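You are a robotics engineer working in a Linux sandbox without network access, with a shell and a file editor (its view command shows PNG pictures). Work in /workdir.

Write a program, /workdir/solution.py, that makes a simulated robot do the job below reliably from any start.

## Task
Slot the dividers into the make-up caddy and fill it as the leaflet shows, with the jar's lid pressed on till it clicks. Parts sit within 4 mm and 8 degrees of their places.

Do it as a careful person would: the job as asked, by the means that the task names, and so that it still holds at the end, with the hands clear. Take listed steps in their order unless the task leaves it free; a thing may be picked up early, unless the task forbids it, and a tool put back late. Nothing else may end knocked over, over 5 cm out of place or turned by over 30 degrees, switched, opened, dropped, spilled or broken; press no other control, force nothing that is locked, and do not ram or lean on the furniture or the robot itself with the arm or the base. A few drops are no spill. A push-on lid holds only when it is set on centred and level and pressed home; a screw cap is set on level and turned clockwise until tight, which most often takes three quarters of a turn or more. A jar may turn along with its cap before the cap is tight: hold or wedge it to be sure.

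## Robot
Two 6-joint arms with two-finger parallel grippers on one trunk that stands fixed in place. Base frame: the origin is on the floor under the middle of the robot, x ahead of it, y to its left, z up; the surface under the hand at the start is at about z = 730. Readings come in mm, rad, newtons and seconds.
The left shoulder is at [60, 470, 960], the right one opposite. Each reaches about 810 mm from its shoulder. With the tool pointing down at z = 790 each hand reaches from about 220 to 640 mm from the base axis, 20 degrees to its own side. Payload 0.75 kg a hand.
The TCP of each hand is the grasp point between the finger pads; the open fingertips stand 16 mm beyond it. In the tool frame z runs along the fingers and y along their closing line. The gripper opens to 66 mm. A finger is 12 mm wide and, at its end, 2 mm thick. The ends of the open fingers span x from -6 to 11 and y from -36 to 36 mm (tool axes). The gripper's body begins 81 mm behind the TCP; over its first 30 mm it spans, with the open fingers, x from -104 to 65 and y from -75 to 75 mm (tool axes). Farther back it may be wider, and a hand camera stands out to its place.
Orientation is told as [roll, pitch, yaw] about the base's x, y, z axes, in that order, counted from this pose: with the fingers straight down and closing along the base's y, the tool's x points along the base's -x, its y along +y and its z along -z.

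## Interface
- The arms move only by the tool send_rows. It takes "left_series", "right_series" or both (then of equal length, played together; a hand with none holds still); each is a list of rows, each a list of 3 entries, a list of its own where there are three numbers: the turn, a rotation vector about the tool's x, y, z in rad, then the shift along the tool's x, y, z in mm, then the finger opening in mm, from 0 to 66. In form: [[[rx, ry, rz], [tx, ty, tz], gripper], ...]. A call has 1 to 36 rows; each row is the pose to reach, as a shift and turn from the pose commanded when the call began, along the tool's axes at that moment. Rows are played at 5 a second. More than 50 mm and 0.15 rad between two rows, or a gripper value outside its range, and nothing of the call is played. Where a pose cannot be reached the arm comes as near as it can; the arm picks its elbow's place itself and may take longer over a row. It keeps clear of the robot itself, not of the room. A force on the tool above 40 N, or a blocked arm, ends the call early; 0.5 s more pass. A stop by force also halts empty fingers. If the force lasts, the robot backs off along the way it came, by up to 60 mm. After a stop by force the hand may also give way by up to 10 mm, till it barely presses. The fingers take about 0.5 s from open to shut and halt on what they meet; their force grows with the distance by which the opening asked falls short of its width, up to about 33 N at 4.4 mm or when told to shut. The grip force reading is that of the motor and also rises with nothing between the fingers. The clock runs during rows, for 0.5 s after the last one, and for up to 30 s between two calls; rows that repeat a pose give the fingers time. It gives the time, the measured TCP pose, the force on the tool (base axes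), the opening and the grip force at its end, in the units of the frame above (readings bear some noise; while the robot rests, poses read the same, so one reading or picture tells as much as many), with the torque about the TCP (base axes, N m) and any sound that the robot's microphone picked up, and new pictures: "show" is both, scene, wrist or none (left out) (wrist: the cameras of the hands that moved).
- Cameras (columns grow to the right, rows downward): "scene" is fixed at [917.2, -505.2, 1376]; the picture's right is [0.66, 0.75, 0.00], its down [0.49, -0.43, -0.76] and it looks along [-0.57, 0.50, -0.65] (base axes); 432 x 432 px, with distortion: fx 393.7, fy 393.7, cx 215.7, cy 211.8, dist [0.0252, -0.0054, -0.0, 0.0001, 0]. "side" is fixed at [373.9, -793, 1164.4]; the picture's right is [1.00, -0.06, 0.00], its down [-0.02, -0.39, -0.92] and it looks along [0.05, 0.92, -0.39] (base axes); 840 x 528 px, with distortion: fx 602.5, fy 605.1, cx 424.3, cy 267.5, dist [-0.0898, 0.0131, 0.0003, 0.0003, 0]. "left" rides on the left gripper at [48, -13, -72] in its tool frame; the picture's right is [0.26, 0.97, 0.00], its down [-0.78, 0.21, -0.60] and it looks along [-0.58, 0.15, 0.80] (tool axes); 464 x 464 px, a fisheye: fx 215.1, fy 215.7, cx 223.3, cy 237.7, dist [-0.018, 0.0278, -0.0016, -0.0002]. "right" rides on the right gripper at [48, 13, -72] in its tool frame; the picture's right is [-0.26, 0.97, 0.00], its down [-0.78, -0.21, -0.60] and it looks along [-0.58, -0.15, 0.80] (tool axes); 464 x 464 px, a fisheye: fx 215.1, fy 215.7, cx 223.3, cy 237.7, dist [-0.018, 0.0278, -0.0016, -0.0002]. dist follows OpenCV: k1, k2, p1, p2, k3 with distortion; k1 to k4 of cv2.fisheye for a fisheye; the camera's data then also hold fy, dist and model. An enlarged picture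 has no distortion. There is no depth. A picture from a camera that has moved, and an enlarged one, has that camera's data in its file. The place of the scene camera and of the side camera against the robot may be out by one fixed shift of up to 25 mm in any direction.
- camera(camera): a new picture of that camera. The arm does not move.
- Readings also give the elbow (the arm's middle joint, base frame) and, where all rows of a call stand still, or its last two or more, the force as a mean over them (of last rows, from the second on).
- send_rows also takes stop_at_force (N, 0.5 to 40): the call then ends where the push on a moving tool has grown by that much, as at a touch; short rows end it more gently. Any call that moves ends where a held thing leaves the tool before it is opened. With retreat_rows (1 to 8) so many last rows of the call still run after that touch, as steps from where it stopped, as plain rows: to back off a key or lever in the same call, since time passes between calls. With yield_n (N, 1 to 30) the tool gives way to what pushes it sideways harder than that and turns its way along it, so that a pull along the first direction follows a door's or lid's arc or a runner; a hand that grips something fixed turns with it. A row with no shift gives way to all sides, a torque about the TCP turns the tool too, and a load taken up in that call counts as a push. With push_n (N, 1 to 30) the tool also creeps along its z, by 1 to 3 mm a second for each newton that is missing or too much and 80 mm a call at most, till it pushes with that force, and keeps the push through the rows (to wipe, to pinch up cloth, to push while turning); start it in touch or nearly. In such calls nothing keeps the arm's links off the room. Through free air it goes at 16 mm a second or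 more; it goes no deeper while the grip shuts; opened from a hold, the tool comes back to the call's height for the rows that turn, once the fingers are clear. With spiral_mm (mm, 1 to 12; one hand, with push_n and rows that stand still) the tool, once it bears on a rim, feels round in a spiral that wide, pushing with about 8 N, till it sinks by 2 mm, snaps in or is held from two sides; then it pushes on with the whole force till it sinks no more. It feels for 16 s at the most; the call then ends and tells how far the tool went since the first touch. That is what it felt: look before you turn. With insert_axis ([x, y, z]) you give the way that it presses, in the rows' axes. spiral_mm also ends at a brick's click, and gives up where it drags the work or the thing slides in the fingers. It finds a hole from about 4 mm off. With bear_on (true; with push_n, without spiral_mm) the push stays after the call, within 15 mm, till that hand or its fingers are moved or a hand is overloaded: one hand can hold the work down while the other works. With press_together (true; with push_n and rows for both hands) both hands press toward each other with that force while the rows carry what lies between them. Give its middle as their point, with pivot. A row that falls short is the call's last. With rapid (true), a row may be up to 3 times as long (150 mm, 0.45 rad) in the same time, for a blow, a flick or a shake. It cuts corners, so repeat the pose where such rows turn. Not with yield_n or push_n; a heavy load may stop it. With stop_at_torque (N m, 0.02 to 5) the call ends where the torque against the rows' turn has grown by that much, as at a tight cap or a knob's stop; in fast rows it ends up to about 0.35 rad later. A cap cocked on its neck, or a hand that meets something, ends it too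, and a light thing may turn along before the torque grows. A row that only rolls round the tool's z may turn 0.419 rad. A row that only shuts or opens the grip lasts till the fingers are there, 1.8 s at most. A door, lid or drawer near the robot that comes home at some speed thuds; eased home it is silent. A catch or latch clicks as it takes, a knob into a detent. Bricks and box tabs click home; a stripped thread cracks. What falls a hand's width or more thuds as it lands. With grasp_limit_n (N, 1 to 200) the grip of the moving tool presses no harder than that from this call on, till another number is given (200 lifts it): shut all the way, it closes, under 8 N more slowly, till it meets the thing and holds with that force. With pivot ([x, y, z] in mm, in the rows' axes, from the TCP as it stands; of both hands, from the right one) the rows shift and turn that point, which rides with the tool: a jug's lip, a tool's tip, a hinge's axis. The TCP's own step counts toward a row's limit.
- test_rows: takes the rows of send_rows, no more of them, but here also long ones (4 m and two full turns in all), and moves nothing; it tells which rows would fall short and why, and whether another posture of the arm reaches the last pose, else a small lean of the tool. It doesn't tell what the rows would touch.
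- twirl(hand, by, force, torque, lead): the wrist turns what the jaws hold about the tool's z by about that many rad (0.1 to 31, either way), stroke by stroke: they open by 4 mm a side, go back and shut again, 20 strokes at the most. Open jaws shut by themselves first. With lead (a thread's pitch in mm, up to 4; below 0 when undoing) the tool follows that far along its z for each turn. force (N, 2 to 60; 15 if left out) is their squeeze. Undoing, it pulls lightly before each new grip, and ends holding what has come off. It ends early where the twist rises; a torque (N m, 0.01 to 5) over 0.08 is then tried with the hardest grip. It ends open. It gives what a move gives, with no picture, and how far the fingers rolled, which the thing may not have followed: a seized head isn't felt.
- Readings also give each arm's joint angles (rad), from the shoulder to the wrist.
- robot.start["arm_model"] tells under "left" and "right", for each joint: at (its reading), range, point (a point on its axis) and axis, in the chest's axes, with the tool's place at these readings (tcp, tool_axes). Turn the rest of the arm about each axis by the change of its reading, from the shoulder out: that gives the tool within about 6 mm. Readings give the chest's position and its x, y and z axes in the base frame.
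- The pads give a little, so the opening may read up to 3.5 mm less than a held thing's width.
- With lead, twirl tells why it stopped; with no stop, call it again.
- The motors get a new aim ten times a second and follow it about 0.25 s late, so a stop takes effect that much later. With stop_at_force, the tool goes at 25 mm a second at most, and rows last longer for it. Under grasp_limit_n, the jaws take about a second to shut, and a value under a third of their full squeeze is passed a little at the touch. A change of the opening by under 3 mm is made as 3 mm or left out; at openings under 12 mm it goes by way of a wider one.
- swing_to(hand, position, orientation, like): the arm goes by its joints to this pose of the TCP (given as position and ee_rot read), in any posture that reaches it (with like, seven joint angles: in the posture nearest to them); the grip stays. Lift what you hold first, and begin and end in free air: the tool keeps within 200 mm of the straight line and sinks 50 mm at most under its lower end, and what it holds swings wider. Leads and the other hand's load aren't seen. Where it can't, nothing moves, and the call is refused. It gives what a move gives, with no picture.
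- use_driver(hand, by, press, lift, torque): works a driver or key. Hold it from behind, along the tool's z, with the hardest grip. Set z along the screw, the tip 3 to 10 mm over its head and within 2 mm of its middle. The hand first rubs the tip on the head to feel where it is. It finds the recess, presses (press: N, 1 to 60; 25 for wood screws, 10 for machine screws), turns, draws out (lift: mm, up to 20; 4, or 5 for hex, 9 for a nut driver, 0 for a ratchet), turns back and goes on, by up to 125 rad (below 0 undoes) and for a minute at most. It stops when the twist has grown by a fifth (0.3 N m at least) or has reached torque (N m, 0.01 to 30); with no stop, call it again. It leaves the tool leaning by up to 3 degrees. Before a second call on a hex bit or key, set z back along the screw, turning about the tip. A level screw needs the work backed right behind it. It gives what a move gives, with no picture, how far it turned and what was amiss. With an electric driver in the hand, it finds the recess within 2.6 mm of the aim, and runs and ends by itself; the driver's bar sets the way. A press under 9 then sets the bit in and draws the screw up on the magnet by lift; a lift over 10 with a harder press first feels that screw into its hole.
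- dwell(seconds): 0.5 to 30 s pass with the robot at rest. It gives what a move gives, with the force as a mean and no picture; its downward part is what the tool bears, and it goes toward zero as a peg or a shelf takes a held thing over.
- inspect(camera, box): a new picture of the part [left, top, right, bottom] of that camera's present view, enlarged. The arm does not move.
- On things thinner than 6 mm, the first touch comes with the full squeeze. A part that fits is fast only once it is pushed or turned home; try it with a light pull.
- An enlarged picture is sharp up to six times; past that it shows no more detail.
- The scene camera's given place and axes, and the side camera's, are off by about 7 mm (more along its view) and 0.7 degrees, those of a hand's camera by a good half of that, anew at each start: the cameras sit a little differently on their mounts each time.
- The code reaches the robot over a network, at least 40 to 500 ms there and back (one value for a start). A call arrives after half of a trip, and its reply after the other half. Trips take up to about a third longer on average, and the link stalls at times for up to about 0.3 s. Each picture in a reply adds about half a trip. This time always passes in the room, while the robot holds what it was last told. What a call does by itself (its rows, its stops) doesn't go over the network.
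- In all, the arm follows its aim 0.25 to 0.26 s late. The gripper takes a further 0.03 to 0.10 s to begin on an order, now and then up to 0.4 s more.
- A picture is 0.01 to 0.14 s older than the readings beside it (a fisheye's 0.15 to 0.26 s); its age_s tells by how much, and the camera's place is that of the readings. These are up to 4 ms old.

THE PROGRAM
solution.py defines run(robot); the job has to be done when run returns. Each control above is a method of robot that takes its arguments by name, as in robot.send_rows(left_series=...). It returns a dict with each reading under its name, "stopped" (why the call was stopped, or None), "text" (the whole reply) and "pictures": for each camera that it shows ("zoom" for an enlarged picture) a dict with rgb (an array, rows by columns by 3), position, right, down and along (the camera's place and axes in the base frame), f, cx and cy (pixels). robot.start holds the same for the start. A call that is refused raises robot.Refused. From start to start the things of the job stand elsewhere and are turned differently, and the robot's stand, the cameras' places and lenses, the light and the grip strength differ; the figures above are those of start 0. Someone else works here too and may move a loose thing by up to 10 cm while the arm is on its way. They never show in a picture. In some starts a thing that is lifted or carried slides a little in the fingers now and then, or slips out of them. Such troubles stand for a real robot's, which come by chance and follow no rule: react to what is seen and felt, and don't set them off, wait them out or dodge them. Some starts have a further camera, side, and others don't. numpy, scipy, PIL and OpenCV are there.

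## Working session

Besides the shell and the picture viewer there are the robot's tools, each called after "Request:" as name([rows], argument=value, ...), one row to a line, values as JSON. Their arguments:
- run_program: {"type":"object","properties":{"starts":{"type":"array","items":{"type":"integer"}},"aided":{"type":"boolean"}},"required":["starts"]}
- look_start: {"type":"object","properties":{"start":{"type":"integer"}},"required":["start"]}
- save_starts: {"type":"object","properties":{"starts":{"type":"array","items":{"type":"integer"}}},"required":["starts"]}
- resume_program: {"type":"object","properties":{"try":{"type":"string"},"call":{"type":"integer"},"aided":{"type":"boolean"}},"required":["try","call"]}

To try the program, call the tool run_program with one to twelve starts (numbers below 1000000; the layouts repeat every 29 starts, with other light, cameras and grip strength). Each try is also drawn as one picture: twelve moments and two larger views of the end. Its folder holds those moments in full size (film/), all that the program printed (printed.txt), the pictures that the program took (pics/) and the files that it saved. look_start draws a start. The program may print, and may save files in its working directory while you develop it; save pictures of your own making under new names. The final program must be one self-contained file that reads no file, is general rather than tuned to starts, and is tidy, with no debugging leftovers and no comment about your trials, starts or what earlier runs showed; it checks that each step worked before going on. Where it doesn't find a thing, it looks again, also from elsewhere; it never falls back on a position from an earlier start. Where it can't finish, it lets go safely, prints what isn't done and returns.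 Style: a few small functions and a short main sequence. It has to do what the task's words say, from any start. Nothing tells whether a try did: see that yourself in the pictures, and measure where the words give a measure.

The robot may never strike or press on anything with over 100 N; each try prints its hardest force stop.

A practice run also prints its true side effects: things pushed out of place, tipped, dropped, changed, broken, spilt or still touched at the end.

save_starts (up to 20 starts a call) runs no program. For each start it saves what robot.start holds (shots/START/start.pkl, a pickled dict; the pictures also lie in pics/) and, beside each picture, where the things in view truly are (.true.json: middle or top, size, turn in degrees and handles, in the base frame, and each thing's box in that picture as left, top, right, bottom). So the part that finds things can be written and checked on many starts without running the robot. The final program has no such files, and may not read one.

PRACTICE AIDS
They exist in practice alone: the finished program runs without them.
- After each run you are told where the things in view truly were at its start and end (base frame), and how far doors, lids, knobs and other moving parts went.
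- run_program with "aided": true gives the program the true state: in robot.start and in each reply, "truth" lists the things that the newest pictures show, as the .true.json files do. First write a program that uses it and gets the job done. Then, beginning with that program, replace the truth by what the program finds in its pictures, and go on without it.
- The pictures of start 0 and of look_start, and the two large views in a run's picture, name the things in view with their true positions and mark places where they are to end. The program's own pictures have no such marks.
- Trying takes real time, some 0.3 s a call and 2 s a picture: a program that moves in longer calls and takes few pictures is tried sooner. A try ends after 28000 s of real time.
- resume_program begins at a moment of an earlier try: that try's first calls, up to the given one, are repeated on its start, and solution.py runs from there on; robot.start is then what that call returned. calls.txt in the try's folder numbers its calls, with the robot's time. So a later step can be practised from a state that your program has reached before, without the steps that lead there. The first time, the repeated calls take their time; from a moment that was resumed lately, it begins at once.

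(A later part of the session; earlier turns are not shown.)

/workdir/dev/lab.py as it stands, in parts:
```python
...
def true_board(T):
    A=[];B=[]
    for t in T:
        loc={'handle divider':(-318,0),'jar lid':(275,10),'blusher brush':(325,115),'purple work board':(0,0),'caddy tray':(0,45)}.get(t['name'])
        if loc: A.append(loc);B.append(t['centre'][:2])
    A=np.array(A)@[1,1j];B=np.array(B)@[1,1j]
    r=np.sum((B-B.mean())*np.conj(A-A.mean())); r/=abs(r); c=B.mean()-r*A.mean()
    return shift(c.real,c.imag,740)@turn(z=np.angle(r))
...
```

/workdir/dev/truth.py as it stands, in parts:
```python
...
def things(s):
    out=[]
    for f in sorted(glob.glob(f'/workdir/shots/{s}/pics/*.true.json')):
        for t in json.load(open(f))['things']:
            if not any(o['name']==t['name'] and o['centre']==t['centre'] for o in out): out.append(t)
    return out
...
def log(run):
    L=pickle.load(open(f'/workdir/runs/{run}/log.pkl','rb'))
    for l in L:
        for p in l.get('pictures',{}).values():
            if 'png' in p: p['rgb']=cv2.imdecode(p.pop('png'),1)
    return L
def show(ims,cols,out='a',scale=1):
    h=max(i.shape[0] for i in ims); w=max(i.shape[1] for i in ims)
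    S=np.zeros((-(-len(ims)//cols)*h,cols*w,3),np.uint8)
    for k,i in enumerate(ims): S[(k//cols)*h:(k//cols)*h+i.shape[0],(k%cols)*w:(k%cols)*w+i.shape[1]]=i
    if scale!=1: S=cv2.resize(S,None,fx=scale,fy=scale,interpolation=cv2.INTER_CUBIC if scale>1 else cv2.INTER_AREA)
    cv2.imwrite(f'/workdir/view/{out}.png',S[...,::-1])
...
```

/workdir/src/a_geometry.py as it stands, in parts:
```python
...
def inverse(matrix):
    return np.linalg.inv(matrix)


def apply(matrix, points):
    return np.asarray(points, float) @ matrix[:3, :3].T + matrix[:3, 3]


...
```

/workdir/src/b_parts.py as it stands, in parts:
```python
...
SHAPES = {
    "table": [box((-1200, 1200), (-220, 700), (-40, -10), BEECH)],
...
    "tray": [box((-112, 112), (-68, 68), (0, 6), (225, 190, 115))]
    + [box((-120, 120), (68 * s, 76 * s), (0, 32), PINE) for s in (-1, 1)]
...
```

```bash
cd /workdir && cat src/a_geometry.py src/b_parts.py
```

```text
"""Builds the make-up caddy in the leaflet's order, guided by the two hand cameras.

All poses are 4x4 matrices in mm. The parts' shapes are fitted to the edges in the
pictures; this gives where the parts are and where the hands truly are.
"""
import itertools

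import cv2
import numpy as np
from numpy.linalg import norm
from scipy.spatial import ConvexHull
from scipy.spatial.transform import Rotation

DEG = np.pi / 180
UP = np.array([0.0, 0.0, 1.0])


# ---------------------------------------------------------------- poses

def pose(rot=np.eye(3), at=(0, 0, 0)):
    matrix = np.eye(4)
    matrix[:3, :3], matrix[:3, 3] = rot, at
    return matrix


def turn(x=0.0, y=0.0, z=0.0):
    return pose(cv2.Rodrigues(np.array([x, y, z], float))[0])


def shift(x=0.0, y=0.0, z=0.0):
    return pose(at=(x, y, z))


def inverse(matrix):
    return np.linalg.inv(matrix)


def apply(matrix, points):
    return np.asarray(points, float) @ matrix[:3, :3].T + matrix[:3, 3]


def nudged(matrix, step):
    """The pose after a shift step[:3] and a turn step[3:] about its own origin."""
    return pose(turn(*step[3:])[:3, :3] @ matrix[:3, :3], matrix[:3, 3] + step[:3])


def offset(start, end):
    """The step that nudges start into end."""
    rot = Rotation.from_matrix(end[:3, :3] @ start[:3, :3].T)
    return np.r_[end[:3, 3] - start[:3, 3], rot.as_rotvec()]


def unit(vectors):
    return vectors / (norm(vectors, axis=-1, keepdims=True) + 1e-12)


def spread(mm, degrees, frame=np.eye(4)):
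    """The covariance of a pose, from its standard deviations along a frame's axes."""
    axes = np.kron(np.eye(2), frame[:3, :3])
    return axes @ np.diag(np.r_[np.ones(3) * mm, np.ones(3) * degrees * DEG] ** 2) @ axes.T


# ---------------------------------------------------------------- solids

def along_lines(lines, step):
    """Evenly spaced points on line segments, and the lines' directions there."""
    spans = lines[:, 1] - lines[:, 0]
    counts = np.round(norm(spans, axis=1) / step).astype(int)
    which = np.repeat(np.arange(len(lines)), counts)
    share = (np.arange(len(which)) - (np.cumsum(counts) - counts)[which] + 0.5) / counts[which]
    return lines[which, 0] + share[:, None] * spans[which], unit(spans)[which]


class Block:
    """A convex solid with flat faces."""

    def __init__(self, corners, colour):
        self.corners, self.colour = np.array(corners, float), colour
        planes = np.unique(ConvexHull(self.corners).equations.round(6), axis=0)
        self.normals, self.levels = planes[:, :3], planes[:, 3]
        on = np.abs(self.corners @ self.normals.T + self.levels) < 0.01
        pairs = itertools.combinations(range(len(on)), 2)
        self.lines = self.corners[[[a, b] for a, b in pairs if (on[a] & on[b]).sum() > 1], :]

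    def gap(self, points):
        return (self.normals @ points.T + self.levels[:, None]).max(0)

    def hit(self, eye, rays):
        """Where rays enter the solid (inf for a miss), and the surface normals there."""
        slope = self.normals @ rays.T + 1e-12
        depth = -(self.normals @ eye + self.levels)[:, None] / slope
        entries = np.where(slope < 0, depth, -np.inf)
        enter, leave = entries.max(0), np.where(slope > 0, depth, np.inf).min(0)
        return np.where((0 < enter) & (enter < leave), enter, np.inf), self.normals[entries.argmax(0)]

    def outline(self, eye, step):
        return along_lines(self.lines, step)


class Drum:
    """An upright cylinder or cut cone."""

    def __init__(self, r0, z0, r1, z1, colour, x=0.0, y=0.0):
        self.rings, self.colour, self.axis = ((r0, z0), (r1, z1)), colour, np.array([x, y, 0.0])
        self.z0, self.z1, self.taper = z0, z1, (r1 - r0) / (z1 - z0)
        self.waist = r0 - self.taper * z0
        self.corners = np.vstack([self.ring(r, z, np.arange(4) * np.pi / 2) for r, z in self.rings])

    def ring(self, radius, z, angles):
        return self.axis + np.stack([radius * np.cos(angles), radius * np.sin(angles), z + 0 * angles], 1)

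    def gap(self, points):
        x, y, z = (points - self.axis).T
        side = (np.hypot(x, y) - self.waist - self.taper * z) / np.hypot(1, self.taper)
        return np.maximum(side, np.maximum(self.z0 - z, z - self.z1))

    def hit(self, eye, rays):
        eye, (x, y, z) = eye - self.axis, rays.T
        wide = self.waist + self.taper * eye[2]
        a = x * x + y * y - (self.taper * z) ** 2 + 1e-12
        b = eye[0] * x + eye[1] * y - wide * self.taper * z
        root = b * b - a * (eye[0] ** 2 + eye[1] ** 2 - wide ** 2)
        depth = (-b - np.sqrt(np.abs(root))) / a
        level = eye[2] + depth * z
        normals = unit(np.stack([eye[0] + depth * x, eye[1] + depth * y,
                                 -self.taper * (self.waist + self.taper * level)], 1))
        depth[(root < 0) | (depth < 0) | (level < self.z0) | (level > self.z1)] = np.inf
        for (radius, end), facing in zip(self.rings, (-1, 1)):
            if facing * (eye[2] - end) > 0:
                far = (end - eye[2]) / (z + 1e-12)
                on = (far > 0) & (np.hypot(eye[0] + far * x, eye[1] + far * y) < radius)
                depth[on], normals[on] = far[on], facing * UP
        return depth, normals

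    def outline(self, eye, step):
        pieces = []
        for radius, z in self.rings:
            angles = np.linspace(0, 2 * np.pi, int(2 * np.pi * radius / step) + 3, endpoint=False)
            pieces.append((self.ring(radius, z, angles), self.ring(1, 0, angles + np.pi / 2) - self.axis))
        x, y, z = eye - self.axis
        grazing = (self.waist + self.taper * z) / (np.hypot(x, y) + 1e-9)
        if abs(grazing) < 1:
            angles = np.arctan2(y, x) + np.arccos(grazing) * np.array([-1, 1])
            pieces.append(along_lines(np.stack([self.ring(r, z, angles) for r, z in self.rings], 1), step))
        return [np.vstack(part) for part in zip(*pieces)]


def box(xs, ys, zs, colour):
    return Block(list(itertools.product(xs, ys, zs)), colour)


def plate(outline, ys, colour):
    return Block([(x, y, z) for x, z in outline for y in ys], colour)


def lathe(colour, *profile):
    """Drums along a profile of (radius, height) points."""
    return [Drum(*low, *high, colour) for low, high in zip(profile, profile[1:]) if high[1] > low[1]]


class Thing:
    """A rigid body: its solids, where it is believed to be, and how sure that is."""

    def __init__(self, name, solids, at=np.eye(4)):
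        self.name, self.solids, self.pose, self.cov = name, solids, at, spread(1, 1)
        corners = np.vstack([solid.corners for solid in solids])
        self.low, self.high = corners.min(0), corners.max(0)
        self.middle, self.radius = (self.low + self.high) / 2, norm(self.high - self.low) / 2

    def centre(self):
        return apply(self.pose, self.middle)

    def gap(self, points, within=30):
        """How far points lie outside the thing, up to a limit."""
        local = (points - self.pose[:3, 3]) @ self.pose[:3, :3]
        near = np.flatnonzero(((local > self.low - within) & (local < self.high + within)).all(1))
        gaps = np.full(len(points), float(within))
        if len(near):
            gaps[near] = np.min([solid.gap(local[near]) for solid in self.solids], 0).clip(max=within)
        return gaps


# ---------------------------------------------------------------- the kit

PURPLE, BEECH, PINE, WALNUT = (175, 150, 190), (240, 200, 150), (245, 215, 140), (140, 85, 50)
WHITE, BLACK, GREY, GOLD, RED = (245, 243, 240), (25, 22, 22), (130, 125, 120), (215, 150, 40), (220, 55, 45)
MINT, TEAL, YELLOW, PINK = (175, 220, 180), (35, 165, 160), (255, 205, 65), (245, 165, 180)
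BLUE, SKY, COPPER, SILVER = (75, 140, 210), (175, 205, 235), (200, 95, 35), (205, 200, 200)
WELLS = list(itertools.product((-14.5, 14.5), (14.5, -14.5)))

SHAPES = {
    "table": [box((-1200, 1200), (-220, 700), (-40, -10), BEECH)],
    "board": [box((-360, 360), (-160, 160), (-10, -0.2), BEECH), box((-359, 359), (-159, 159), (-0.2, 0), PURPLE),
              Drum(14, 0, 14, 35, (215, 150, 95), 325, 115)],
    "tray": [box((-112, 112), (-68, 68), (0, 6), (225, 190, 115))]
    + [box((-120, 120), (68 * s, 76 * s), (0, 32), PINE) for s in (-1, 1)]
    + [box((112 * s, 120 * s), (-68, 68), (0, 32), PINE) for s in (-1, 1)],
    "short divider": [box((-71, 71), (-2.5, 2.5), (0, 18), WALNUT)]
    + [box((3.5 * s, 71 * s), (-2.5, 2.5), (18, 36), WALNUT) for s in (-1, 1)],
    "handle divider": [box(xs, (-3, 3), (0, 18), WALNUT) for xs in ((-115, -41), (-35, 35), (41, 115))]
    + [box((-115, 115), (-3, 3), (18, 36), WALNUT),
       plate([(-60, 36), (60, 36), (46, 62), (-46, 62)], (-3, 3), WALNUT),
       plate([(-46, 82), (46, 82), (46, 90), (40, 96), (-40, 96), (-46, 90)], (-3, 3), WALNUT)]
    + [box((34 * s, 46 * s), (-3, 3), (62, 82), WALNUT) for s in (-1, 1)],
    "cotton pad jar": lathe(WHITE, (25.5, 0), (27, 1.5), (27, 24)) + lathe(SKY, (27, 24), (27, 48))
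    + lathe(WHITE, (27, 48), (27, 52), (24.9, 52), (24.9, 58)) + lathe((190, 187, 182), (21.9, 58), (21.9, 58.05)),
    "toner bottle": lathe(TEAL, (25.5, 0), (27, 1.5), (27, 88), (13, 98)) + lathe(WHITE, (13, 98), (13, 116.5), (11.5, 118)),
    "brush stand": lathe(MINT, (27, 0), (28, 1), (28, 53), (25, 56)) + lathe((40, 65, 45), (7, 56), (7, 56.05)),
    "jar lid": lathe(BLUE, (28, 0), (28, 11.5), (26.5, 13), (9, 13), (9, 25), (7, 27)),
    "blusher brush": lathe(PINK, (6, 0), (6, 78)) + lathe(COPPER, (6.2, 78), (7.4, 100))
    + lathe((130, 80, 55), (7.4, 100), (13, 118), (10.5, 130), (5, 135)),
    "cold cream jar": lathe(PINK, (25, 0), (27.2, 2), (27.2, 42)) + lathe(SILVER, (27.5, 42), (27.5, 56), (25.5, 58)),
    "cologne bottle": lathe(YELLOW, (23.5, 0), (26, 2.5), (26, 14)) + lathe(WHITE, (26, 14), (26, 40.3))
    + lathe(YELLOW, (26, 40.3), (26, 49.5), (20.5, 57.5), (8.5, 60), (8.5, 63)) + lathe(BLACK, (13, 62.5), (13, 82), (11, 84)),
    "lipstick holder": [box((-29, 29), (-29, 29), (0, 52), WHITE)]
    + [Drum(10.7, 52, 10.7, 52.05, GREY, x, y) for x, y in WELLS],
    "gold lipstick": lathe(BLACK, (10, 0), (10, 30)) + lathe(RED, (10, 30), (10, 34))
    + lathe(GOLD, (10, 34), (10, 68.5), (8.5, 70)),
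}


def fingers(opening):
    """The pointed ends of both fingers, in the tool frame."""
    corners = [*itertools.product((-1.7, 8.2), (0.2, 2), [15.9]), *itertools.product((-19, 18.3), (4.8, 23.3), [-34])]
    return [Block([(x, s * (y + opening / 2), z) for x, y, z in corners], BLACK) for s in (-1, 1)]


def palm(opening, side):
    """The rest of the gripper, in the tool frame."""
    knuckle = [(-21, -33), (20, -33), (26, -42), (26, -52), (19, -70), (-21, -70), (-29, -52), (-29, -42)]
    return [plate(knuckle, (s * (opening / 2 + 5), s * (opening / 2 + 29)), BLACK) for s in (-1, 1)] + [
        box((-28, 28), (-76, 76), (-97, -70), BLACK), box((-36, 26), (-26, 26), (-215, -97), BLACK),
        plate([(-36, -105), (-36, -135), (-75, -135), (-115, -114), (-104, -92)], (-22, 22), BLACK),
        box((28, 65), (side * -26, 0), (-94, -69), BLACK)]
```

```bash
cd /workdir && cat src/c_vision.py src/d_search.py
```

```text
# ---------------------------------------------------------------- fitting shapes to pictures

TONES = np.array([[0.2, 0.35, 0.1], [0.8, -0.8, 0.0], [0.4, 0.4, -0.8]], np.float32)


class View:
    """A picture, its lens, and the camera's believed pose."""

    def __init__(self, picture, at, cov):
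        self.rgb, self.pose, self.cov = picture["rgb"], at, cov
        self.focal = np.array([picture["f"], picture.get("fy", picture["f"])])
        self.middle = np.array([picture["cx"], picture["cy"]]) - 0.5
        self.fisheye = picture.get("model") == "fisheye"
        self.angles = np.linspace(0, 1.45, 3000)
        self.radii = np.tan(self.angles)
        if self.fisheye:
            self.radii = self.angles * np.polyval([*picture["dist"][::-1], 1], self.angles ** 2)
        self.blinds = []

    def project(self, points):
        local = (points - self.pose[:3, 3]) @ self.pose[:3, :3]
        off = np.hypot(local[..., 0], local[..., 1]) + 1e-9
        radius = np.interp(np.arctan2(off, local[..., 2]), self.angles, self.radii)
        return self.middle + self.focal * local[..., :2] * (radius / off)[..., None]

    def rays(self, pixels):
        flat = (pixels - self.middle) / self.focal
        angle = np.interp(norm(flat, axis=-1, keepdims=True), self.radii, self.angles)
        return np.concatenate([unit(flat) * np.sin(angle), np.cos(angle)], -1) @ self.pose[:3, :3].T

    def shows(self, pixels, margin=4):
        size = np.array(self.rgb.shape[1::-1])
        inside = ((pixels > margin) & (pixels < size - 1 - margin)).all(-1)
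        return inside & (norm(pixels - self.middle, axis=-1) < 1.12 * self.focal[0] - margin) if self.fisheye else inside

    def sample(self, image, pixels):
        return cv2.remap(image, pixels.astype(np.float32), None, cv2.INTER_LINEAR, borderMode=cv2.BORDER_REPLICATE)


def trace(things, eye, rays):
    """For each ray: the depth, expected colour and identity of the first solid that it meets."""
    depth, colour, which = np.full(len(rays), np.inf), np.full((len(rays), 3), 150.0), np.zeros(len(rays), int)
    for thing in things:
        towards = thing.centre() - eye
        clear = towards @ towards - thing.radius ** 2
        near = np.flatnonzero(rays @ towards > np.sqrt(clear)) if clear > 0 else np.arange(len(rays))
        rot = thing.pose[:3, :3]
        local_eye, local_rays = (eye - thing.pose[:3, 3]) @ rot, rays[near] @ rot
        for solid in thing.solids if len(near) else ():
            far, normals = solid.hit(local_eye, local_rays)
            first = far < depth[near]
            light = 0.75 + 0.25 * normals[first] @ rot[2]
            hits = near[first]
            depth[hits], colour[hits], which[hits] = far[first], np.outer(light, solid.colour), id(solid)
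    return depth, colour, which


class Edges:
    """The edges that some things should show in a view, and the picture's contrast across each."""

    def __init__(self, view, things, others, reach):
        eye, pieces = view.pose[:3, 3], []
        for index, thing in enumerate(things):
            local_eye = apply(inverse(thing.pose), eye)
            step = max(5 * norm(local_eye - thing.middle) / view.focal[0], thing.radius / 25)
            for solid in thing.solids:
                local, tangents = solid.outline(local_eye, step)
                pieces.append((local, apply(thing.pose, local), tangents @ thing.pose[:3, :3].T,
                               np.full(len(local), index), np.full(len(local), id(solid))))
        local, points, tangents, owner, solid = (np.concatenate(part) for part in zip(*pieces))
        pixels = view.project(points)
        across = unit(view.project(points + 0.2 * tangents) - pixels)[:, ::-1] * (1, -1)
        keep = np.flatnonzero(view.shows(pixels))
        probes = pixels[keep] + np.array([0, -0.8, 0.8])[:, None, None] * across[keep]
        depth, colour, which = trace(things + others + view.blinds, eye, view.rays(probes.reshape(-1, 2)))
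        colour, which = colour.reshape(3, -1, 3), which.reshape(3, -1)
        change = (colour[2] - colour[1]) @ TONES.T
        seen = ((depth[:len(keep)] > norm(points[keep] - eye, axis=1) - 1) & (norm(change, axis=1) > 22)
                & (which[1:] == solid[keep]).any(0))
        keep = keep[seen]
        self.view, self.local, self.owner = view, local[keep], owner[keep]
        self.pixels, self.across = pixels[keep], across[keep]
        self.find_peaks(unit(change[seen]), reach)

    def find_peaks(self, expected, reach):
        """Finds, across each edge, the colour steps of the expected kind."""
        steps = np.arange(-reach - 2, reach + 2.1, 0.5)
        self.places, self.strength = np.zeros((2, len(expected), len(steps) - 6))
        if not len(expected):
            return
        spots = self.pixels[:, None] + steps[:, None] * self.across[:, None]
        along, image = self.across[:, None, ::-1] * (1, -1), self.view.rgb.astype(np.float32)
        profile = sum(self.view.sample(image, spots + k * along) for k in (-1.2, 0, 1.2)) @ TONES.T / 3
        slope = (profile[:, 4:] + profile[:, 3:-1] - profile[:, 1:-3] - profile[:, :-4]) / 2
        size = norm(slope, axis=2)
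        alike = np.einsum("nsc,nc->ns", unit(slope), expected)[:, 1:-1]
        before, here, after = size[:, :-2], size[:, 1:-1], size[:, 2:]
        peak = (here > before) & (here >= after) & (here > 7) & (alike > 0.1) & self.view.shows(spots[:, 3:-3], 2)
        self.places = steps[3:-3] + 0.25 * peak * (after - before) / np.maximum(2 * here - before - after, 1e-6)
        self.strength = peak * (0.3 + 0.7 * alike) * here / (here + 25)

    def match(self, things, blur):
        """The edges' world points, how many pixels each is off its best peak, and that peak's weight."""
        poses = np.array([thing.pose for thing in things])[self.owner]
        points = np.einsum("nij,nj->ni", poses[:, :3, :3], self.local) + poses[:, :3, 3]
        misses = self.places - ((self.view.project(points) - self.pixels) * self.across).sum(1)[:, None]
        weights = self.strength * np.exp(-0.5 * (misses / blur) ** 2)
        best = np.arange(len(points)), weights.argmax(1)
        return points, misses[best], weights[best]

    def equations(self, things, blur):
        """How each edge's miss changes with its thing's pose and with the camera's."""
        points, misses, weights = self.match(things, blur)
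        moved = self.view.project(points[:, None] + 0.1 * np.eye(3)) - self.view.project(points)[:, None]
        slope = 10 * np.einsum("nkc,nc->nk", moved, self.across)
        origins = np.array([thing.pose[:3, 3] for thing in things])[self.owner]
        by_thing = np.hstack([slope, np.cross(points - origins, slope)])
        by_camera = -np.hstack([slope, np.cross(points - self.view.pose[:3, 3], slope)])
        return by_thing, by_camera, misses, weights


def fit(views, things, others, blurs=(6, 2.5, 1.2)):
    """Moves cameras and things, within their covariances, till the edges agree with the pictures.

    Returns for each thing the share of its edges that were found, their number, and its new covariance.
    """
    bodies = things + views
    believed, size = [body.pose for body in bodies], 6 * len(bodies)
    prior = np.zeros((size, size))
    for i, body in enumerate(bodies):
        prior[6 * i:6 * i + 6, 6 * i:6 * i + 6] = inverse(body.cov)
    for blur in blurs:
        all_edges = [Edges(view, things, others, np.ceil(2.5 * blur)) for view in views]
        for shrink in (1, 0.85, 0.7, 0.6):
            info = prior.copy()
            pull = prior @ np.concatenate([offset(body.pose, at) for body, at in zip(bodies, believed)])
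            for i, edges in enumerate(all_edges):
                by_thing, by_camera, misses, weights = edges.equations(things, blur * shrink)
                rows = np.zeros((len(misses), len(bodies), 6))
                rows[np.arange(len(misses)), edges.owner], rows[:, len(things) + i] = by_thing, by_camera
                rows, weights = rows.reshape(-1, size), weights / (blur * shrink) ** 2
                info += rows.T @ (rows * weights[:, None])
                pull += rows.T @ (weights * misses)
            for body, step in zip(bodies, np.linalg.solve(info, pull).reshape(-1, 6)):
                body.pose = nudged(body.pose, step)
    owner = np.concatenate([edges.owner for edges in all_edges])
    found = np.concatenate([edges.match(things, 0.9)[2] > 0.12 for edges in all_edges])
    cov = inverse(info)
    return {thing: (found[owner == i].sum() / max((owner == i).sum(), 1), (owner == i).sum(),
                    cov[6 * i:6 * i + 6, 6 * i:6 * i + 6]) for i, thing in enumerate(things)}


# ---------------------------------------------------------------- searching

BOARD_TOP = 740


def camera_pose(picture):
    axes = np.stack([picture["right"], picture["down"], picture["along"]], 1)
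    return pose(Rotation.from_matrix(axes).as_matrix(), picture["position"])


def find_board(views):
    """The rough pose of the work board: the rectangle that covers the most purple."""
    cell, half = 5, 130
    xs, ys = np.meshgrid(*[cell * np.arange(-half, half + 1)] * 2)
    floor = np.stack([xs, ys, 0 * xs], -1)
    votes = np.zeros(xs.shape, np.float32)
    centre = shift(450, 0, BOARD_TOP)
    for view in views:
        pixels = view.project(apply(centre, floor))
        red, green, blue = view.sample(view.rgb, pixels).astype(float).transpose(2, 0, 1)
        purple = (red + blue > 2.16 * green) & (blue > 1.06 * green) & (red > 0.95 * green) & (green > 50)
        wood = (red > 1.15 * blue) & (green > 1.03 * blue) & (green > 90)
        votes += view.shows(pixels) * (purple - 0.7 * wood)
    options = []
    for heading in np.arange(-140, -39):
        rotation = cv2.getRotationMatrix2D((half, half), float(heading), 1)
        cover = cv2.blur(cv2.warpAffine(votes, rotation, votes.shape), (720 // cell + 1, 320 // cell + 1),
                         borderType=cv2.BORDER_CONSTANT)
        options.append((cover.max(), centre @ turn(z=heading * DEG) @ shift(*floor.reshape(-1, 3)[cover.argmax()])))
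    return max(options, key=lambda option: option[0])
```

```bash
cd /workdir && cat dev/kin.py dev/lab.py dev/truth.py dev/exp_base.py dev/t6.py; cat solution.py | tail -60
```

```text
import numpy as np
from scipy.spatial.transform import Rotation as Rot
DOWN=np.diag([-1.,1,-1])
SIDE={'left':1,'right':-1}
def pose(R=None,p=(0,0,0)):
    T=np.eye(4)
    if R is not None: T[:3,:3]=R
    T[:3,3]=p
    return T
def rv(v): return Rot.from_rotvec(v).as_matrix()
def rx(a): return rv([a,0,0])
def ry(a): return rv([0,a,0])
def rz(a): return rv([0,0,a])
def inv(T): return pose(T[:3,:3].T,-T[:3,:3].T@T[:3,3])
def logr(R): return Rot.from_matrix(R[:3,:3]).as_rotvec()
def read(r,h): return pose(Rot.from_euler('xyz',r[h+'_ee_rot']).as_matrix()@DOWN,r[h+'_position'])
def joints(r,h): return np.delete(np.array(r[h+'_joint angles']),2)
def fk(h,q):
    s=-SIDE[h]
    T=pose(rz(s*q[0])@ry(q[1]),(60,470*SIDE[h],960))@pose(ry(q[2])@rz(s*q[3]),(59.55,0,300))@pose(ry(q[4])@rz(s*q[5]),(0,0,300))
    return T@pose(None,(0,0,199.7))
LO=np.array([-3.05,-1.81,0.035,-3.05,-1.83,-3.05]); HI=np.array([3.05,1.22,3.1,3.05,2.2,3.05])
def ik(h,T):
    s=-SIDE[h]
    w=T[:3,3]-199.7*T[:3,2]-(60,470*SIDE[h],960)
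    a=np.arctan2(w[1],w[0]); d=np.linalg.norm(w); U=np.hypot(59.55,300); o=np.arctan2(59.55,300)
    c=(d*d-U*U-9e4)/(600*U)
    if abs(c)>1: return None
    e=np.arccos(c)
    q1=np.arctan2(np.hypot(w[0],w[1]),w[2])-np.arctan2(300*np.sin(e),U+300*c)-o
    M=(rz(a)@ry(q1+e+o)).T@T[:3,:3]
    return np.array([s*a,q1,e+o,s*np.arctan2(M[1,2],M[0,2]),np.arccos(M[2,2]),s*np.arctan2(M[2,1],-M[2,0])])
import os; os.environ['OPENBLAS_NUM_THREADS']='1'
import glob,time,sys
from truth import *
import truth
for _f in sorted(glob.glob('/workdir/src/*.py')): exec(compile(open(_f).read(),_f,'exec'))
def campose(c): return pose(np.c_[c['right'],c['down'],c['along']],c['position'])
def ortho(T): return pose(Rotation.from_matrix(T[:3,:3]).as_matrix(),T[:3,3])
def true_board(T):
    A=[];B=[]
    for t in T:
        loc={'handle divider':(-318,0),'jar lid':(275,10),'blusher brush':(325,115),'purple work board':(0,0),'caddy tray':(0,45)}.get(t['name'])
        if loc: A.append(loc);B.append(t['centre'][:2])
    A=np.array(A)@[1,1j];B=np.array(B)@[1,1j]
    r=np.sum((B-B.mean())*np.conj(A-A.mean())); r/=abs(r); c=B.mean()-r*A.mean()
    return shift(c.real,c.imag,740)@turn(z=np.angle(r))
def true_things(s):
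    T=truth.things(s); B=true_board(T)
    out=[Thing('board',SHAPES['board'],B),Thing('tray',SHAPES['tray'],B@shift(0,45,0))]
    for t in T:
        if t['name'] in SHAPES and t['tilt']==0:
            out.append(Thing(t['name'],SHAPES[t['name']],shift(*t['centre'][:2],t['foot_top_z'][0])@turn(z=t['yaw']*DEG)))
    for t in out: t.cov=spread((.4,.4,.02),(.02,.02,.3))
    out[0].cov=spread(.01,.001)
    return out,[Thing('table',SHAPES['table'],B)]
def draw(view,things,others,k=2):
    im=cv2.resize(view.rgb,None,fx=k,fy=k,interpolation=cv2.INTER_CUBIC)
    e=Edges(view,things,others,3); p,m,w=e.match(things,0.9)
    for u,ww in zip(e.pixels,w): cv2.circle(im,tuple((((u+.5)*k-.5)*16).round().astype(int).tolist()),16,(0,255,0) if ww>0.12 else (255,0,0),-1,cv2.LINE_AA,4)
    return im
import json,pickle,glob,numpy as np
def things(s):
    out=[]
    for f in sorted(glob.glob(f'/workdir/shots/{s}/pics/*.true.json')):
        for t in json.load(open(f))['things']:
            if not any(o['name']==t['name'] and o['centre']==t['centre'] for o in out): out.append(t)
    return out
def start(s): return pickle.load(open(f'/workdir/shots/{s}/start.pkl','rb'))
import cv2
def log(run):
    L=pickle.load(open(f'/workdir/runs/{run}/log.pkl','rb'))
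    for l in L:
        for p in l.get('pictures',{}).values():
            if 'png' in p: p['rgb']=cv2.imdecode(p.pop('png'),1)
    return L
def show(ims,cols,out='a',scale=1):
    h=max(i.shape[0] for i in ims); w=max(i.shape[1] for i in ims)
    S=np.zeros((-(-len(ims)//cols)*h,cols*w,3),np.uint8)
    for k,i in enumerate(ims): S[(k//cols)*h:(k//cols)*h+i.shape[0],(k%cols)*w:(k%cols)*w+i.shape[1]]=i
    if scale!=1: S=cv2.resize(S,None,fx=scale,fy=scale,interpolation=cv2.INTER_CUBIC if scale>1 else cv2.INTER_AREA)
    cv2.imwrite(f'/workdir/view/{out}.png',S[...,::-1])
np.set_printoptions(precision=2,suppress=True,linewidth=200)
import pickle, time, os
class Rig:
    def __init__(s,robot):
        s.robot=robot; s.last=robot.start; s.log=[]
        s.cmd={h:read(robot.start,h) for h in SIDE}; s.grip={h:66. for h in SIDE}
        s.rec(robot.start,None,'start')
    def rec(s,r,h,tag):
        d={k:v for k,v in r.items()}
        d.update(cmd={k:v.copy() for k,v in s.cmd.items()},hand=h,tag=tag,wall=time.time()); s.log.append(d)
        if 'left_position' in r: s.last=r
        return r
    def play(s,h,Ts,grip=None,tag='',**kw):
        if grip is not None: s.grip[h]=grip
        for i in range(0,len(Ts),36):
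            rows=[]
            for T in Ts[i:i+36]:
                D=inv(s.cmd[h])@T; rows.append([logr(D).tolist(),D[:3,3].tolist(),s.grip[h]])
            k=dict(kw)
            if i+36<len(Ts): k.pop('show',None)
            r=s.robot.send_rows(**{h+'_series':rows},**k); s.cmd[h]=T
            s.rec(r,h,tag)
            if r['stopped']: print('STOP',tag,r['stopped'])
        return r
    def line(s,h,T,step=40,**kw):
        A=s.cmd[h]; D=inv(A)@T; w=logr(D)
        n=int(max(np.linalg.norm(D[:3,3])/step,np.linalg.norm(w)/0.13))+1
        return s.play(h,[A@pose(rv(w*k/n),D[:3,3]*k/n) for k in range(1,n+1)]+[T]*kw.pop('hold',0),**kw)
    def save(s): pickle.dump(s.log,open('log.pkl','wb'))
def aim(h,p,yaw=0,lean=0):
    a=np.arctan2(p[1]-470*SIDE[h],p[0]-60)
    return pose(rz(a)@ry(-np.radians(lean))@rz(np.radians(yaw))@DOWN,p)
import cv2
def campose(c): return pose(np.c_[c['right'],c['down'],c['along']],c['position'])
def proj(c,T,P):
    X=(np.atleast_2d(P)-T[:3,3])@T[:3,:3]; r=np.hypot(X[:,0],X[:,1])+1e-9; k=c.get('dist',[0]*5)
    if c.get('model')=='fisheye':
        t=np.arctan2(r,X[:,2]); d=t*(1+k[0]*t**2+k[1]*t**4+k[2]*t**6+k[3]*t**8)
    else:
        t=r/X[:,2]; d=t*(1+k[0]*t**2+k[1]*t**4)
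    return np.c_[c['cx']+c['f']*d*X[:,0]/r,c['cy']+c.get('fy',c['f'])*d*X[:,1]/r]
def zoom(g,cam,P,rad,tag=''):
    c=g.robot.start['pictures'][cam]; T=campose(c)
    if cam in SIDE: T=read(g.last,cam)@inv(read(g.robot.start,cam))@T
    u=proj(c,T,P)[0]; w=rad*c['f']/np.linalg.norm(T[:3,3]-P); H,W=c['rgb'].shape[:2]
    box=[int(np.clip(v,0,m)) for v,m in zip((u[0]-w,u[1]-w,u[0]+w,u[1]+w),(W,H,W,H))]
    try: r=g.robot.inspect(camera=cam,box=box)
    except g.robot.Refused as e: print('refused',cam,box,e); return
    r['box']=box; r['cam']=cam; r['reading']={k:v for k,v in g.last.items() if k!='pictures'}
    return g.rec(r,cam,tag)
def pack(g):
    for l in g.log:
        l['pictures']={k:{**{a:b for a,b in p.items() if a!='rgb'},'png':cv2.imencode('.png',p['rgb'])[1]} for k,p in l.get('pictures',{}).items()}
    g.save()
from lab import *
import kin
run=sys.argv[1]; s=int(run.split('start')[1])
L=log(run); TT,oth=true_things(s); P0=[t.pose for t in TT]
MT={}
for h in kin.SIDE:
    vs=[]
    for l in [l for l in L if h in l['pictures'] and l[h+'_opening']>65][:6]:
        c=l['pictures'][h]; M=ortho(inverse(kin.read(l,h))@campose(c)); M[:3,3]=(48,-13*kin.SIDE[h],-73.6)
        v=View(c,M,spread(3,.25)); f=Thing('f',fingers(66)); f.cov=spread(.001,.001)
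        r=fit([v],[f],[Thing('p',palm(66,kin.SIDE[h])[:2])],(8,4,2,1.2)); vs.append(offset(M,v.pose)); M0=M
    print(h,np.median(vs,0)*[1,1,1,57,57,57],np.std(vs,0)*[1,1,1,57,57,57]); MT[h]=nudged(M0,np.median(vs,0))
out=[];ims=[]
for l in L:
  for h in kin.SIDE:
    if h not in l['pictures'] or l['tag']=='grip': continue
    for t,p in zip(TT,P0): t.pose=p
    T=kin.read(l,h); v=View(l['pictures'][h],T@MT[h],spread(8,3)); t0=time.time()
    g=Thing('g',fingers(66)+palm(66,kin.SIDE[h])[:2]); v.blinds=[g]
    for bl in ((14,),(8,),(4,),(2,1.2)):
        g.pose=v.pose@inverse(MT[h]); r=fit([v],TT,oth,bl)
    A=v.pose@inverse(MT[h]); q=sum(a[0]*a[1] for a in r.values())/sum(a[1] for a in r.values())
    out.append(dict(h=h,q=kin.joints(l,h),read=T,true=A,score=q,cmd=l['cmd'][h],cam=v.pose,mount=MT[h]))
    if len(sys.argv)>2: print(h,round(q,2),offset(T,A)*[1,1,1,57.3,57.3,57.3],kin.joints(l,h),round(time.time()-t0,2))
    if len(out) in (5,30): ims.append(draw(v,TT,oth))
pickle.dump(out,open(f'cal_{s}.pkl','wb')); show(ims,2)
            rows=[]
            for T in Ts[i:i+36]:
                D=inv(s.cmd[h])@T; rows.append([logr(D).tolist(),D[:3,3].tolist(),s.grip[h]])
            k=dict(kw)
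            if i+36<len(Ts): k.pop('show',None)
            r=s.robot.send_rows(**{h+'_series':rows},**k); s.cmd[h]=T
            s.rec(r,h,tag)
            if r['stopped']: print('STOP',tag,r['stopped'])
        return r
    def line(s,h,T,step=40,**kw):
        A=s.cmd[h]; D=inv(A)@T; w=logr(D)
        n=int(max(np.linalg.norm(D[:3,3])/step,np.linalg.norm(w)/0.13))+1
        return s.play(h,[A@pose(rv(w*k/n),D[:3,3]*k/n) for k in range(1,n+1)]+[T]*kw.pop('hold',0),**kw)
    def save(s): pickle.dump(s.log,open('log.pkl','wb'))
def aim(h,p,yaw=0,lean=0):
    a=np.arctan2(p[1]-470*SIDE[h],p[0]-60)
    return pose(rz(a)@ry(-np.radians(lean))@rz(np.radians(yaw))@DOWN,p)
import cv2
def campose(c): return pose(np.c_[c['right'],c['down'],c['along']],c['position'])
def proj(c,T,P):
    X=(np.atleast_2d(P)-T[:3,3])@T[:3,:3]; r=np.hypot(X[:,0],X[:,1])+1e-9; k=c.get('dist',[0]*5)
    if c.get('model')=='fisheye':
        t=np.arctan2(r,X[:,2]); d=t*(1+k[0]*t**2+k[1]*t**4+k[2]*t**6+k[3]*t**8)
    else:
        t=r/X[:,2]; d=t*(1+k[0]*t**2+k[1]*t**4)
    return np.c_[c['cx']+c['f']*d*X[:,0]/r,c['cy']+c.get('fy',c['f'])*d*X[:,1]/r]
def zoom(g,cam,P,rad,tag=''):
    c=g.robot.start['pictures'][cam]; T=campose(c)
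    if cam in SIDE: T=read(g.last,cam)@inv(read(g.robot.start,cam))@T
    u=proj(c,T,P)[0]; w=rad*c['f']/np.linalg.norm(T[:3,3]-P); H,W=c['rgb'].shape[:2]
    box=[int(np.clip(v,0,m)) for v,m in zip((u[0]-w,u[1]-w,u[0]+w,u[1]+w),(W,H,W,H))]
    try: r=g.robot.inspect(camera=cam,box=box)
    except g.robot.Refused as e: print('refused',cam,box,e); return
    r['box']=box; r['cam']=cam; r['reading']={k:v for k,v in g.last.items() if k!='pictures'}
    return g.rec(r,cam,tag)
def pack(g):
    for l in g.log:
        l['pictures']={k:{**{a:b for a,b in p.items() if a!='rgb'},'png':cv2.imencode('.png',p['rgb'])[1]} for k,p in l.get('pictures',{}).items()}
    g.save()
def run(robot):
    g=Rig(robot)
    t=[t for t in robot.start['truth'] if t['name'] in ('caddy tray','purple work board')][0]
    B=shift(*t['centre'][:2],740)@turn(z=t['yaw']*DEG)@shift(0,-45*(t['name']=='caddy tray'),0)
    for h in SIDE: g.line(h,aim(h,(330,SIDE[h]*400,1010)))
    for h in SIDE:
        s=SIDE[h]
        for x,y,z in ((300,-50,270),(330,130,240),(120,120,240),(100,-50,240)):
            p=apply(B,(-s*x,y,z))
            for lean in range(0,60,5):
                a=np.arctan2(p[1]-470*s,p[0]-60); yaw=np.degrees(np.arctan2(B[1,1],B[0,1])-a)
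                T=aim(h,p,yaw*.5,lean); q=ik(h,T)
                if q is not None and q[2]>.55: break
                p=p-15*np.array([np.cos(a),np.sin(a),0])
            g.line(h,T,show='wrist',tag='pose',hold=2)
        sh=np.array([60,470*s,0]); d=np.array([np.cos(.5),-s*np.sin(.5),0]); e=np.cross(UP,d)
        for r,lean in ((380,0),(520,0),(620,30),(560,10),(450,30)):
            for dz,dy,yaw in ((40,15,10),(0,0,0)):
                g.line(h,aim(h,sh+r*d+dy*e+UP*(950+dz),yaw,lean),tag='lag',step=20)
        g.line(h,aim(h,(330,s*400,1010)),show='wrist',tag='pose',hold=2)
    pack(g)
```

```bash
cd /workdir/dev && cat > t10.py <<'E'
from lab import *
for run in sys.argv[1:]:
    L=log(run)
    ims=[p['rgb'] for l in L for k,p in l['pictures'].items() if k in('left','right')]
    show(ims,4,'a')
E
python t10.py 007_start3; ls ../start0/pics; python - <<'E'
import sys; sys.path.insert(0,'/workdir/dev')
from lab import *
for s in range(29):
    T=truth.things(s); B=true_board(T); Bi=inverse(B)
    print(s,B[:2,3].round(),round(np.degrees(np.arctan2(B[1,0],B[0,0]))),'|',' '.join(f"{t['name'].split()[0][:4]}{t['name'].split()[1][0]}({apply(Bi,t['centre'])[0]:.0f},{apply(Bi,t['centre'])[1]:.0f}{',t'+str(t['tilt']) if t['tilt'] else ''})" for t in T if t['name'] in SHAPES and t['name'] not in('short divider','handle divider','jar lid','blusher brush')))
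E
```

```text
000_left.json
000_left.png
000_right.json
000_right.png
000_scene.json
000_scene.png
000_side.json
000_side.png
0 [469.  34.] -93 | lipsh(-206,-129) goldl(-145,-103) goldl(-158,102) goldl(166,-138) goldl(64,-140) bruss(-264,150) cottp(180,10) toneb(169,110) colob(353,34) coldc(164,-76)
1 [393.  47.] -101 | lipsh(-193,-138) goldl(-170,17) goldl(-109,-57) goldl(51,-132) goldl(127,-68) bruss(-193,125) cottp(220,-99) toneb(170,4) colob(387,115) coldc(143,-133)
2 [447.  82.] -82 | lipsh(-153,-126) goldl(-183,-53) goldl(-287,-112) goldl(72,-154) goldl(125,-70) bruss(-99,178,t15) cottp(180,35) toneb(227,145) colob(386,111) coldc(219,-101)
3 [365.  44.] -84 | lipsh(-158,-86) goldl(-257,-133) goldl(-153,17) goldl(156,-146) goldl(214,-157) bruss(-25,173,t18) cottp(181,-10) toneb(165,258,t90) colob(390,-10,t12) coldc(23,-115)
4 [443. 167.] -87 | lipsh(-255,170,t13) goldl(-191,-150) goldl(-235,-152) goldl(124,-55) goldl(56,-135) bruss(-165,105) cottp(197,37) toneb(170,110) colob(420,105) coldc(220,-120)
5 [399. -44.] -96 | lipsh(-148,-120) goldl(-151,53) goldl(-18,173) goldl(138,195,t90) goldl(147,-156) bruss(-234,128) cottp(82,-111) toneb(219,151) colob(267,-77) coldc(164,-82)
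6 [443.  75.] -86 | lipsh(-254,-126) goldl(-122,-116) goldl(-158,16) goldl(135,-145) goldl(144,-68) bruss(-222,130) cottp(180,10) toneb(234,106) colob(412,124) coldc(223,-80)
7 [495. -39.] -99 | lipsh(-213,-128) goldl(-405,9,t90) goldl(-159,-32) goldl(117,-148) goldl(80,149) bruss(-197,157) cottp(178,43) toneb(177,223,t90) colob(255,110) coldc(224,-133)
8 [440.  29.] -85 | lipsh(-231,-137) goldl(-352,-74) goldl(-35,155) goldl(168,-154) goldl(49,-125) bruss(-131,-141) cottp(180,10) toneb(170,110) colob(254,110) coldc(238,-78)
9 [476.  68.] -122 | lipsh(-102,-120) goldl(-45,173) goldl(-173,-23) goldl(16,-151) goldl(140,-78) bruss(-269,-113) cottp(180,10) toneb(170,110) colob(410,149) coldc(227,-96)
10 [417.  32.] -92 | lipsh(-169,-53) goldl(-150,106) goldl(14,196,t90) goldl(139,-146) goldl(154,-44) bruss(-167,39) cottp(180,10) toneb(170,110) colob(391,118) coldc(224,-118)
11 [365. -71.] -96 | lipsh(-226,-133) goldl(-104,-67) goldl(-185,-49) goldl(5,151) goldl(101,-135) bruss(-203,145) cottp(166,-17) toneb(171,110) colob(388,13,t13) coldc(191,-114)
12 [439. -43.] -95 | lipsh(-189,-129) goldl(-253,196,t90) goldl(-104,176) goldl(27,-155) goldl(13,196,t90) bruss(-170,131) cottp(181,10) toneb(193,102) colob(395,136) coldc(138,-131)
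13 [448. -71.] -93 | lipsh(-270,-116) goldl(-11,-171) goldl(-48,147) goldl(157,-5) goldl(53,204,t90) bruss(-215,135) cottp(122,-108) toneb(170,110) colob(391,16) coldc(218,-84)
14 [428.  70.] -92 | lipsh(-175,-129) goldl(-35,150) goldl(-107,-145) goldl(91,-148) goldl(12,-120) bruss(-186,142) cottp(180,10) toneb(225,133) colob(387,35,t13) coldc(234,-76)
15 [377.  71.] -86 | lipsh(-152,-114) goldl(-180,-41) goldl(-57,-114) goldl(120,-103) goldl(5,172) bruss(-232,168,t21) cottp(194,1) toneb(170,111) colob(306,-95) coldc(189,-129)
16 [ 483. -105.] -105 | lipsh(-157,-85) goldl(-165,32) goldl(-12,-155) goldl(40,-145) goldl(61,149) bruss(-374,-68,t17) cottp(180,10) toneb(170,110) colob(389,74) coldc(151,-92)
17 [332. -50.] -90 | lipsh(-153,-86) goldl(-67,148) goldl(-175,-6) goldl(119,-93) goldl(63,-125) bruss(-235,131) cottp(180,10) toneb(170,110) colob(313,-89) coldc(197,-71)
18 [383.  28.] -80 | lipsh(-375,37,t14) goldl(-151,203,t90) goldl(-279,121) goldl(227,101) goldl(205,-87) bruss(-68,-119) cottp(197,1) toneb(191,221,t90) colob(292,-121) coldc(138,-123)
19 [436. -15.] -123 | lipsh(-253,-122) goldl(-264,136) goldl(-169,37) goldl(45,155) goldl(207,-59) bruss(-191,175,t16) cottp(163,64) toneb(199,250,t90) colob(384,8,t15) coldc(185,-132)
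20 [376.  47.] -87 | lipsh(-170,-17) goldl(-270,111) goldl(-26,150) goldl(205,85) goldl(51,-122) bruss(-168,152) cottp(170,19) toneb(93,220,t89) colob(281,-98) coldc(116,-103)
21 [ 482. -109.] -98 | lipsh(-166,-144) goldl(-34,176) goldl(-170,5) goldl(81,-152) goldl(44,-138) bruss(-234,145) cottp(193,-13) toneb(161,234,t67) colob(354,-9) coldc(193,-120)
22 [445.  -3.] -94 | lipsh(-215,-119) goldl(-121,-66) goldl(-160,-22) goldl(129,-144) goldl(61,-137) bruss(-223,136) cottp(173,41) toneb(170,110) colob(306,-115) coldc(200,-95)
23 [383.  47.] -86 | lipsh(-228,-130) goldl(-97,-128) goldl(-176,12) goldl(228,-144) goldl(4,-113) bruss(-136,181,t13) cottp(185,-13) toneb(203,157) colob(386,148) coldc(162,-101)
24 [398. -36.] -88 | lipsh(-57,179,t11) goldl(-216,-146) goldl(-77,-129) goldl(144,-42) goldl(130,-128) bruss(-173,170,t20) cottp(201,-11) toneb(170,110) colob(379,12,t18) coldc(200,-95)
25 [464.  64.] -97 | lipsh(-193,-140) goldl(-105,-145) goldl(-34,-146) goldl(233,-51) goldl(132,-75) bruss(-216,172,t19) cottp(180,10) toneb(195,112) colob(399,88) coldc(190,-137)
26 [405.  -1.] -105 | lipsh(-253,-131) goldl(-165,35) goldl(-184,-155) goldl(107,202,t90) goldl(151,-139) bruss(-247,144) cottp(180,10) toneb(169,111) colob(255,110) coldc(186,-72)
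27 [366.  45.] -88 | lipsh(-231,-124) goldl(-401,74,t90) goldl(-140,-58) goldl(141,-133) goldl(158,-52) bruss(-195,120) cottp(197,23) toneb(169,130) colob(403,57) coldc(213,-68)
28 [394.  35.] -93 | lipsh(-151,-141) goldl(-175,35) goldl(-233,195,t86) goldl(133,-141) goldl(150,-9) bruss(-164,132) cottp(11,-111) toneb(170,110) colob(258,-110) coldc(174,-77)
```

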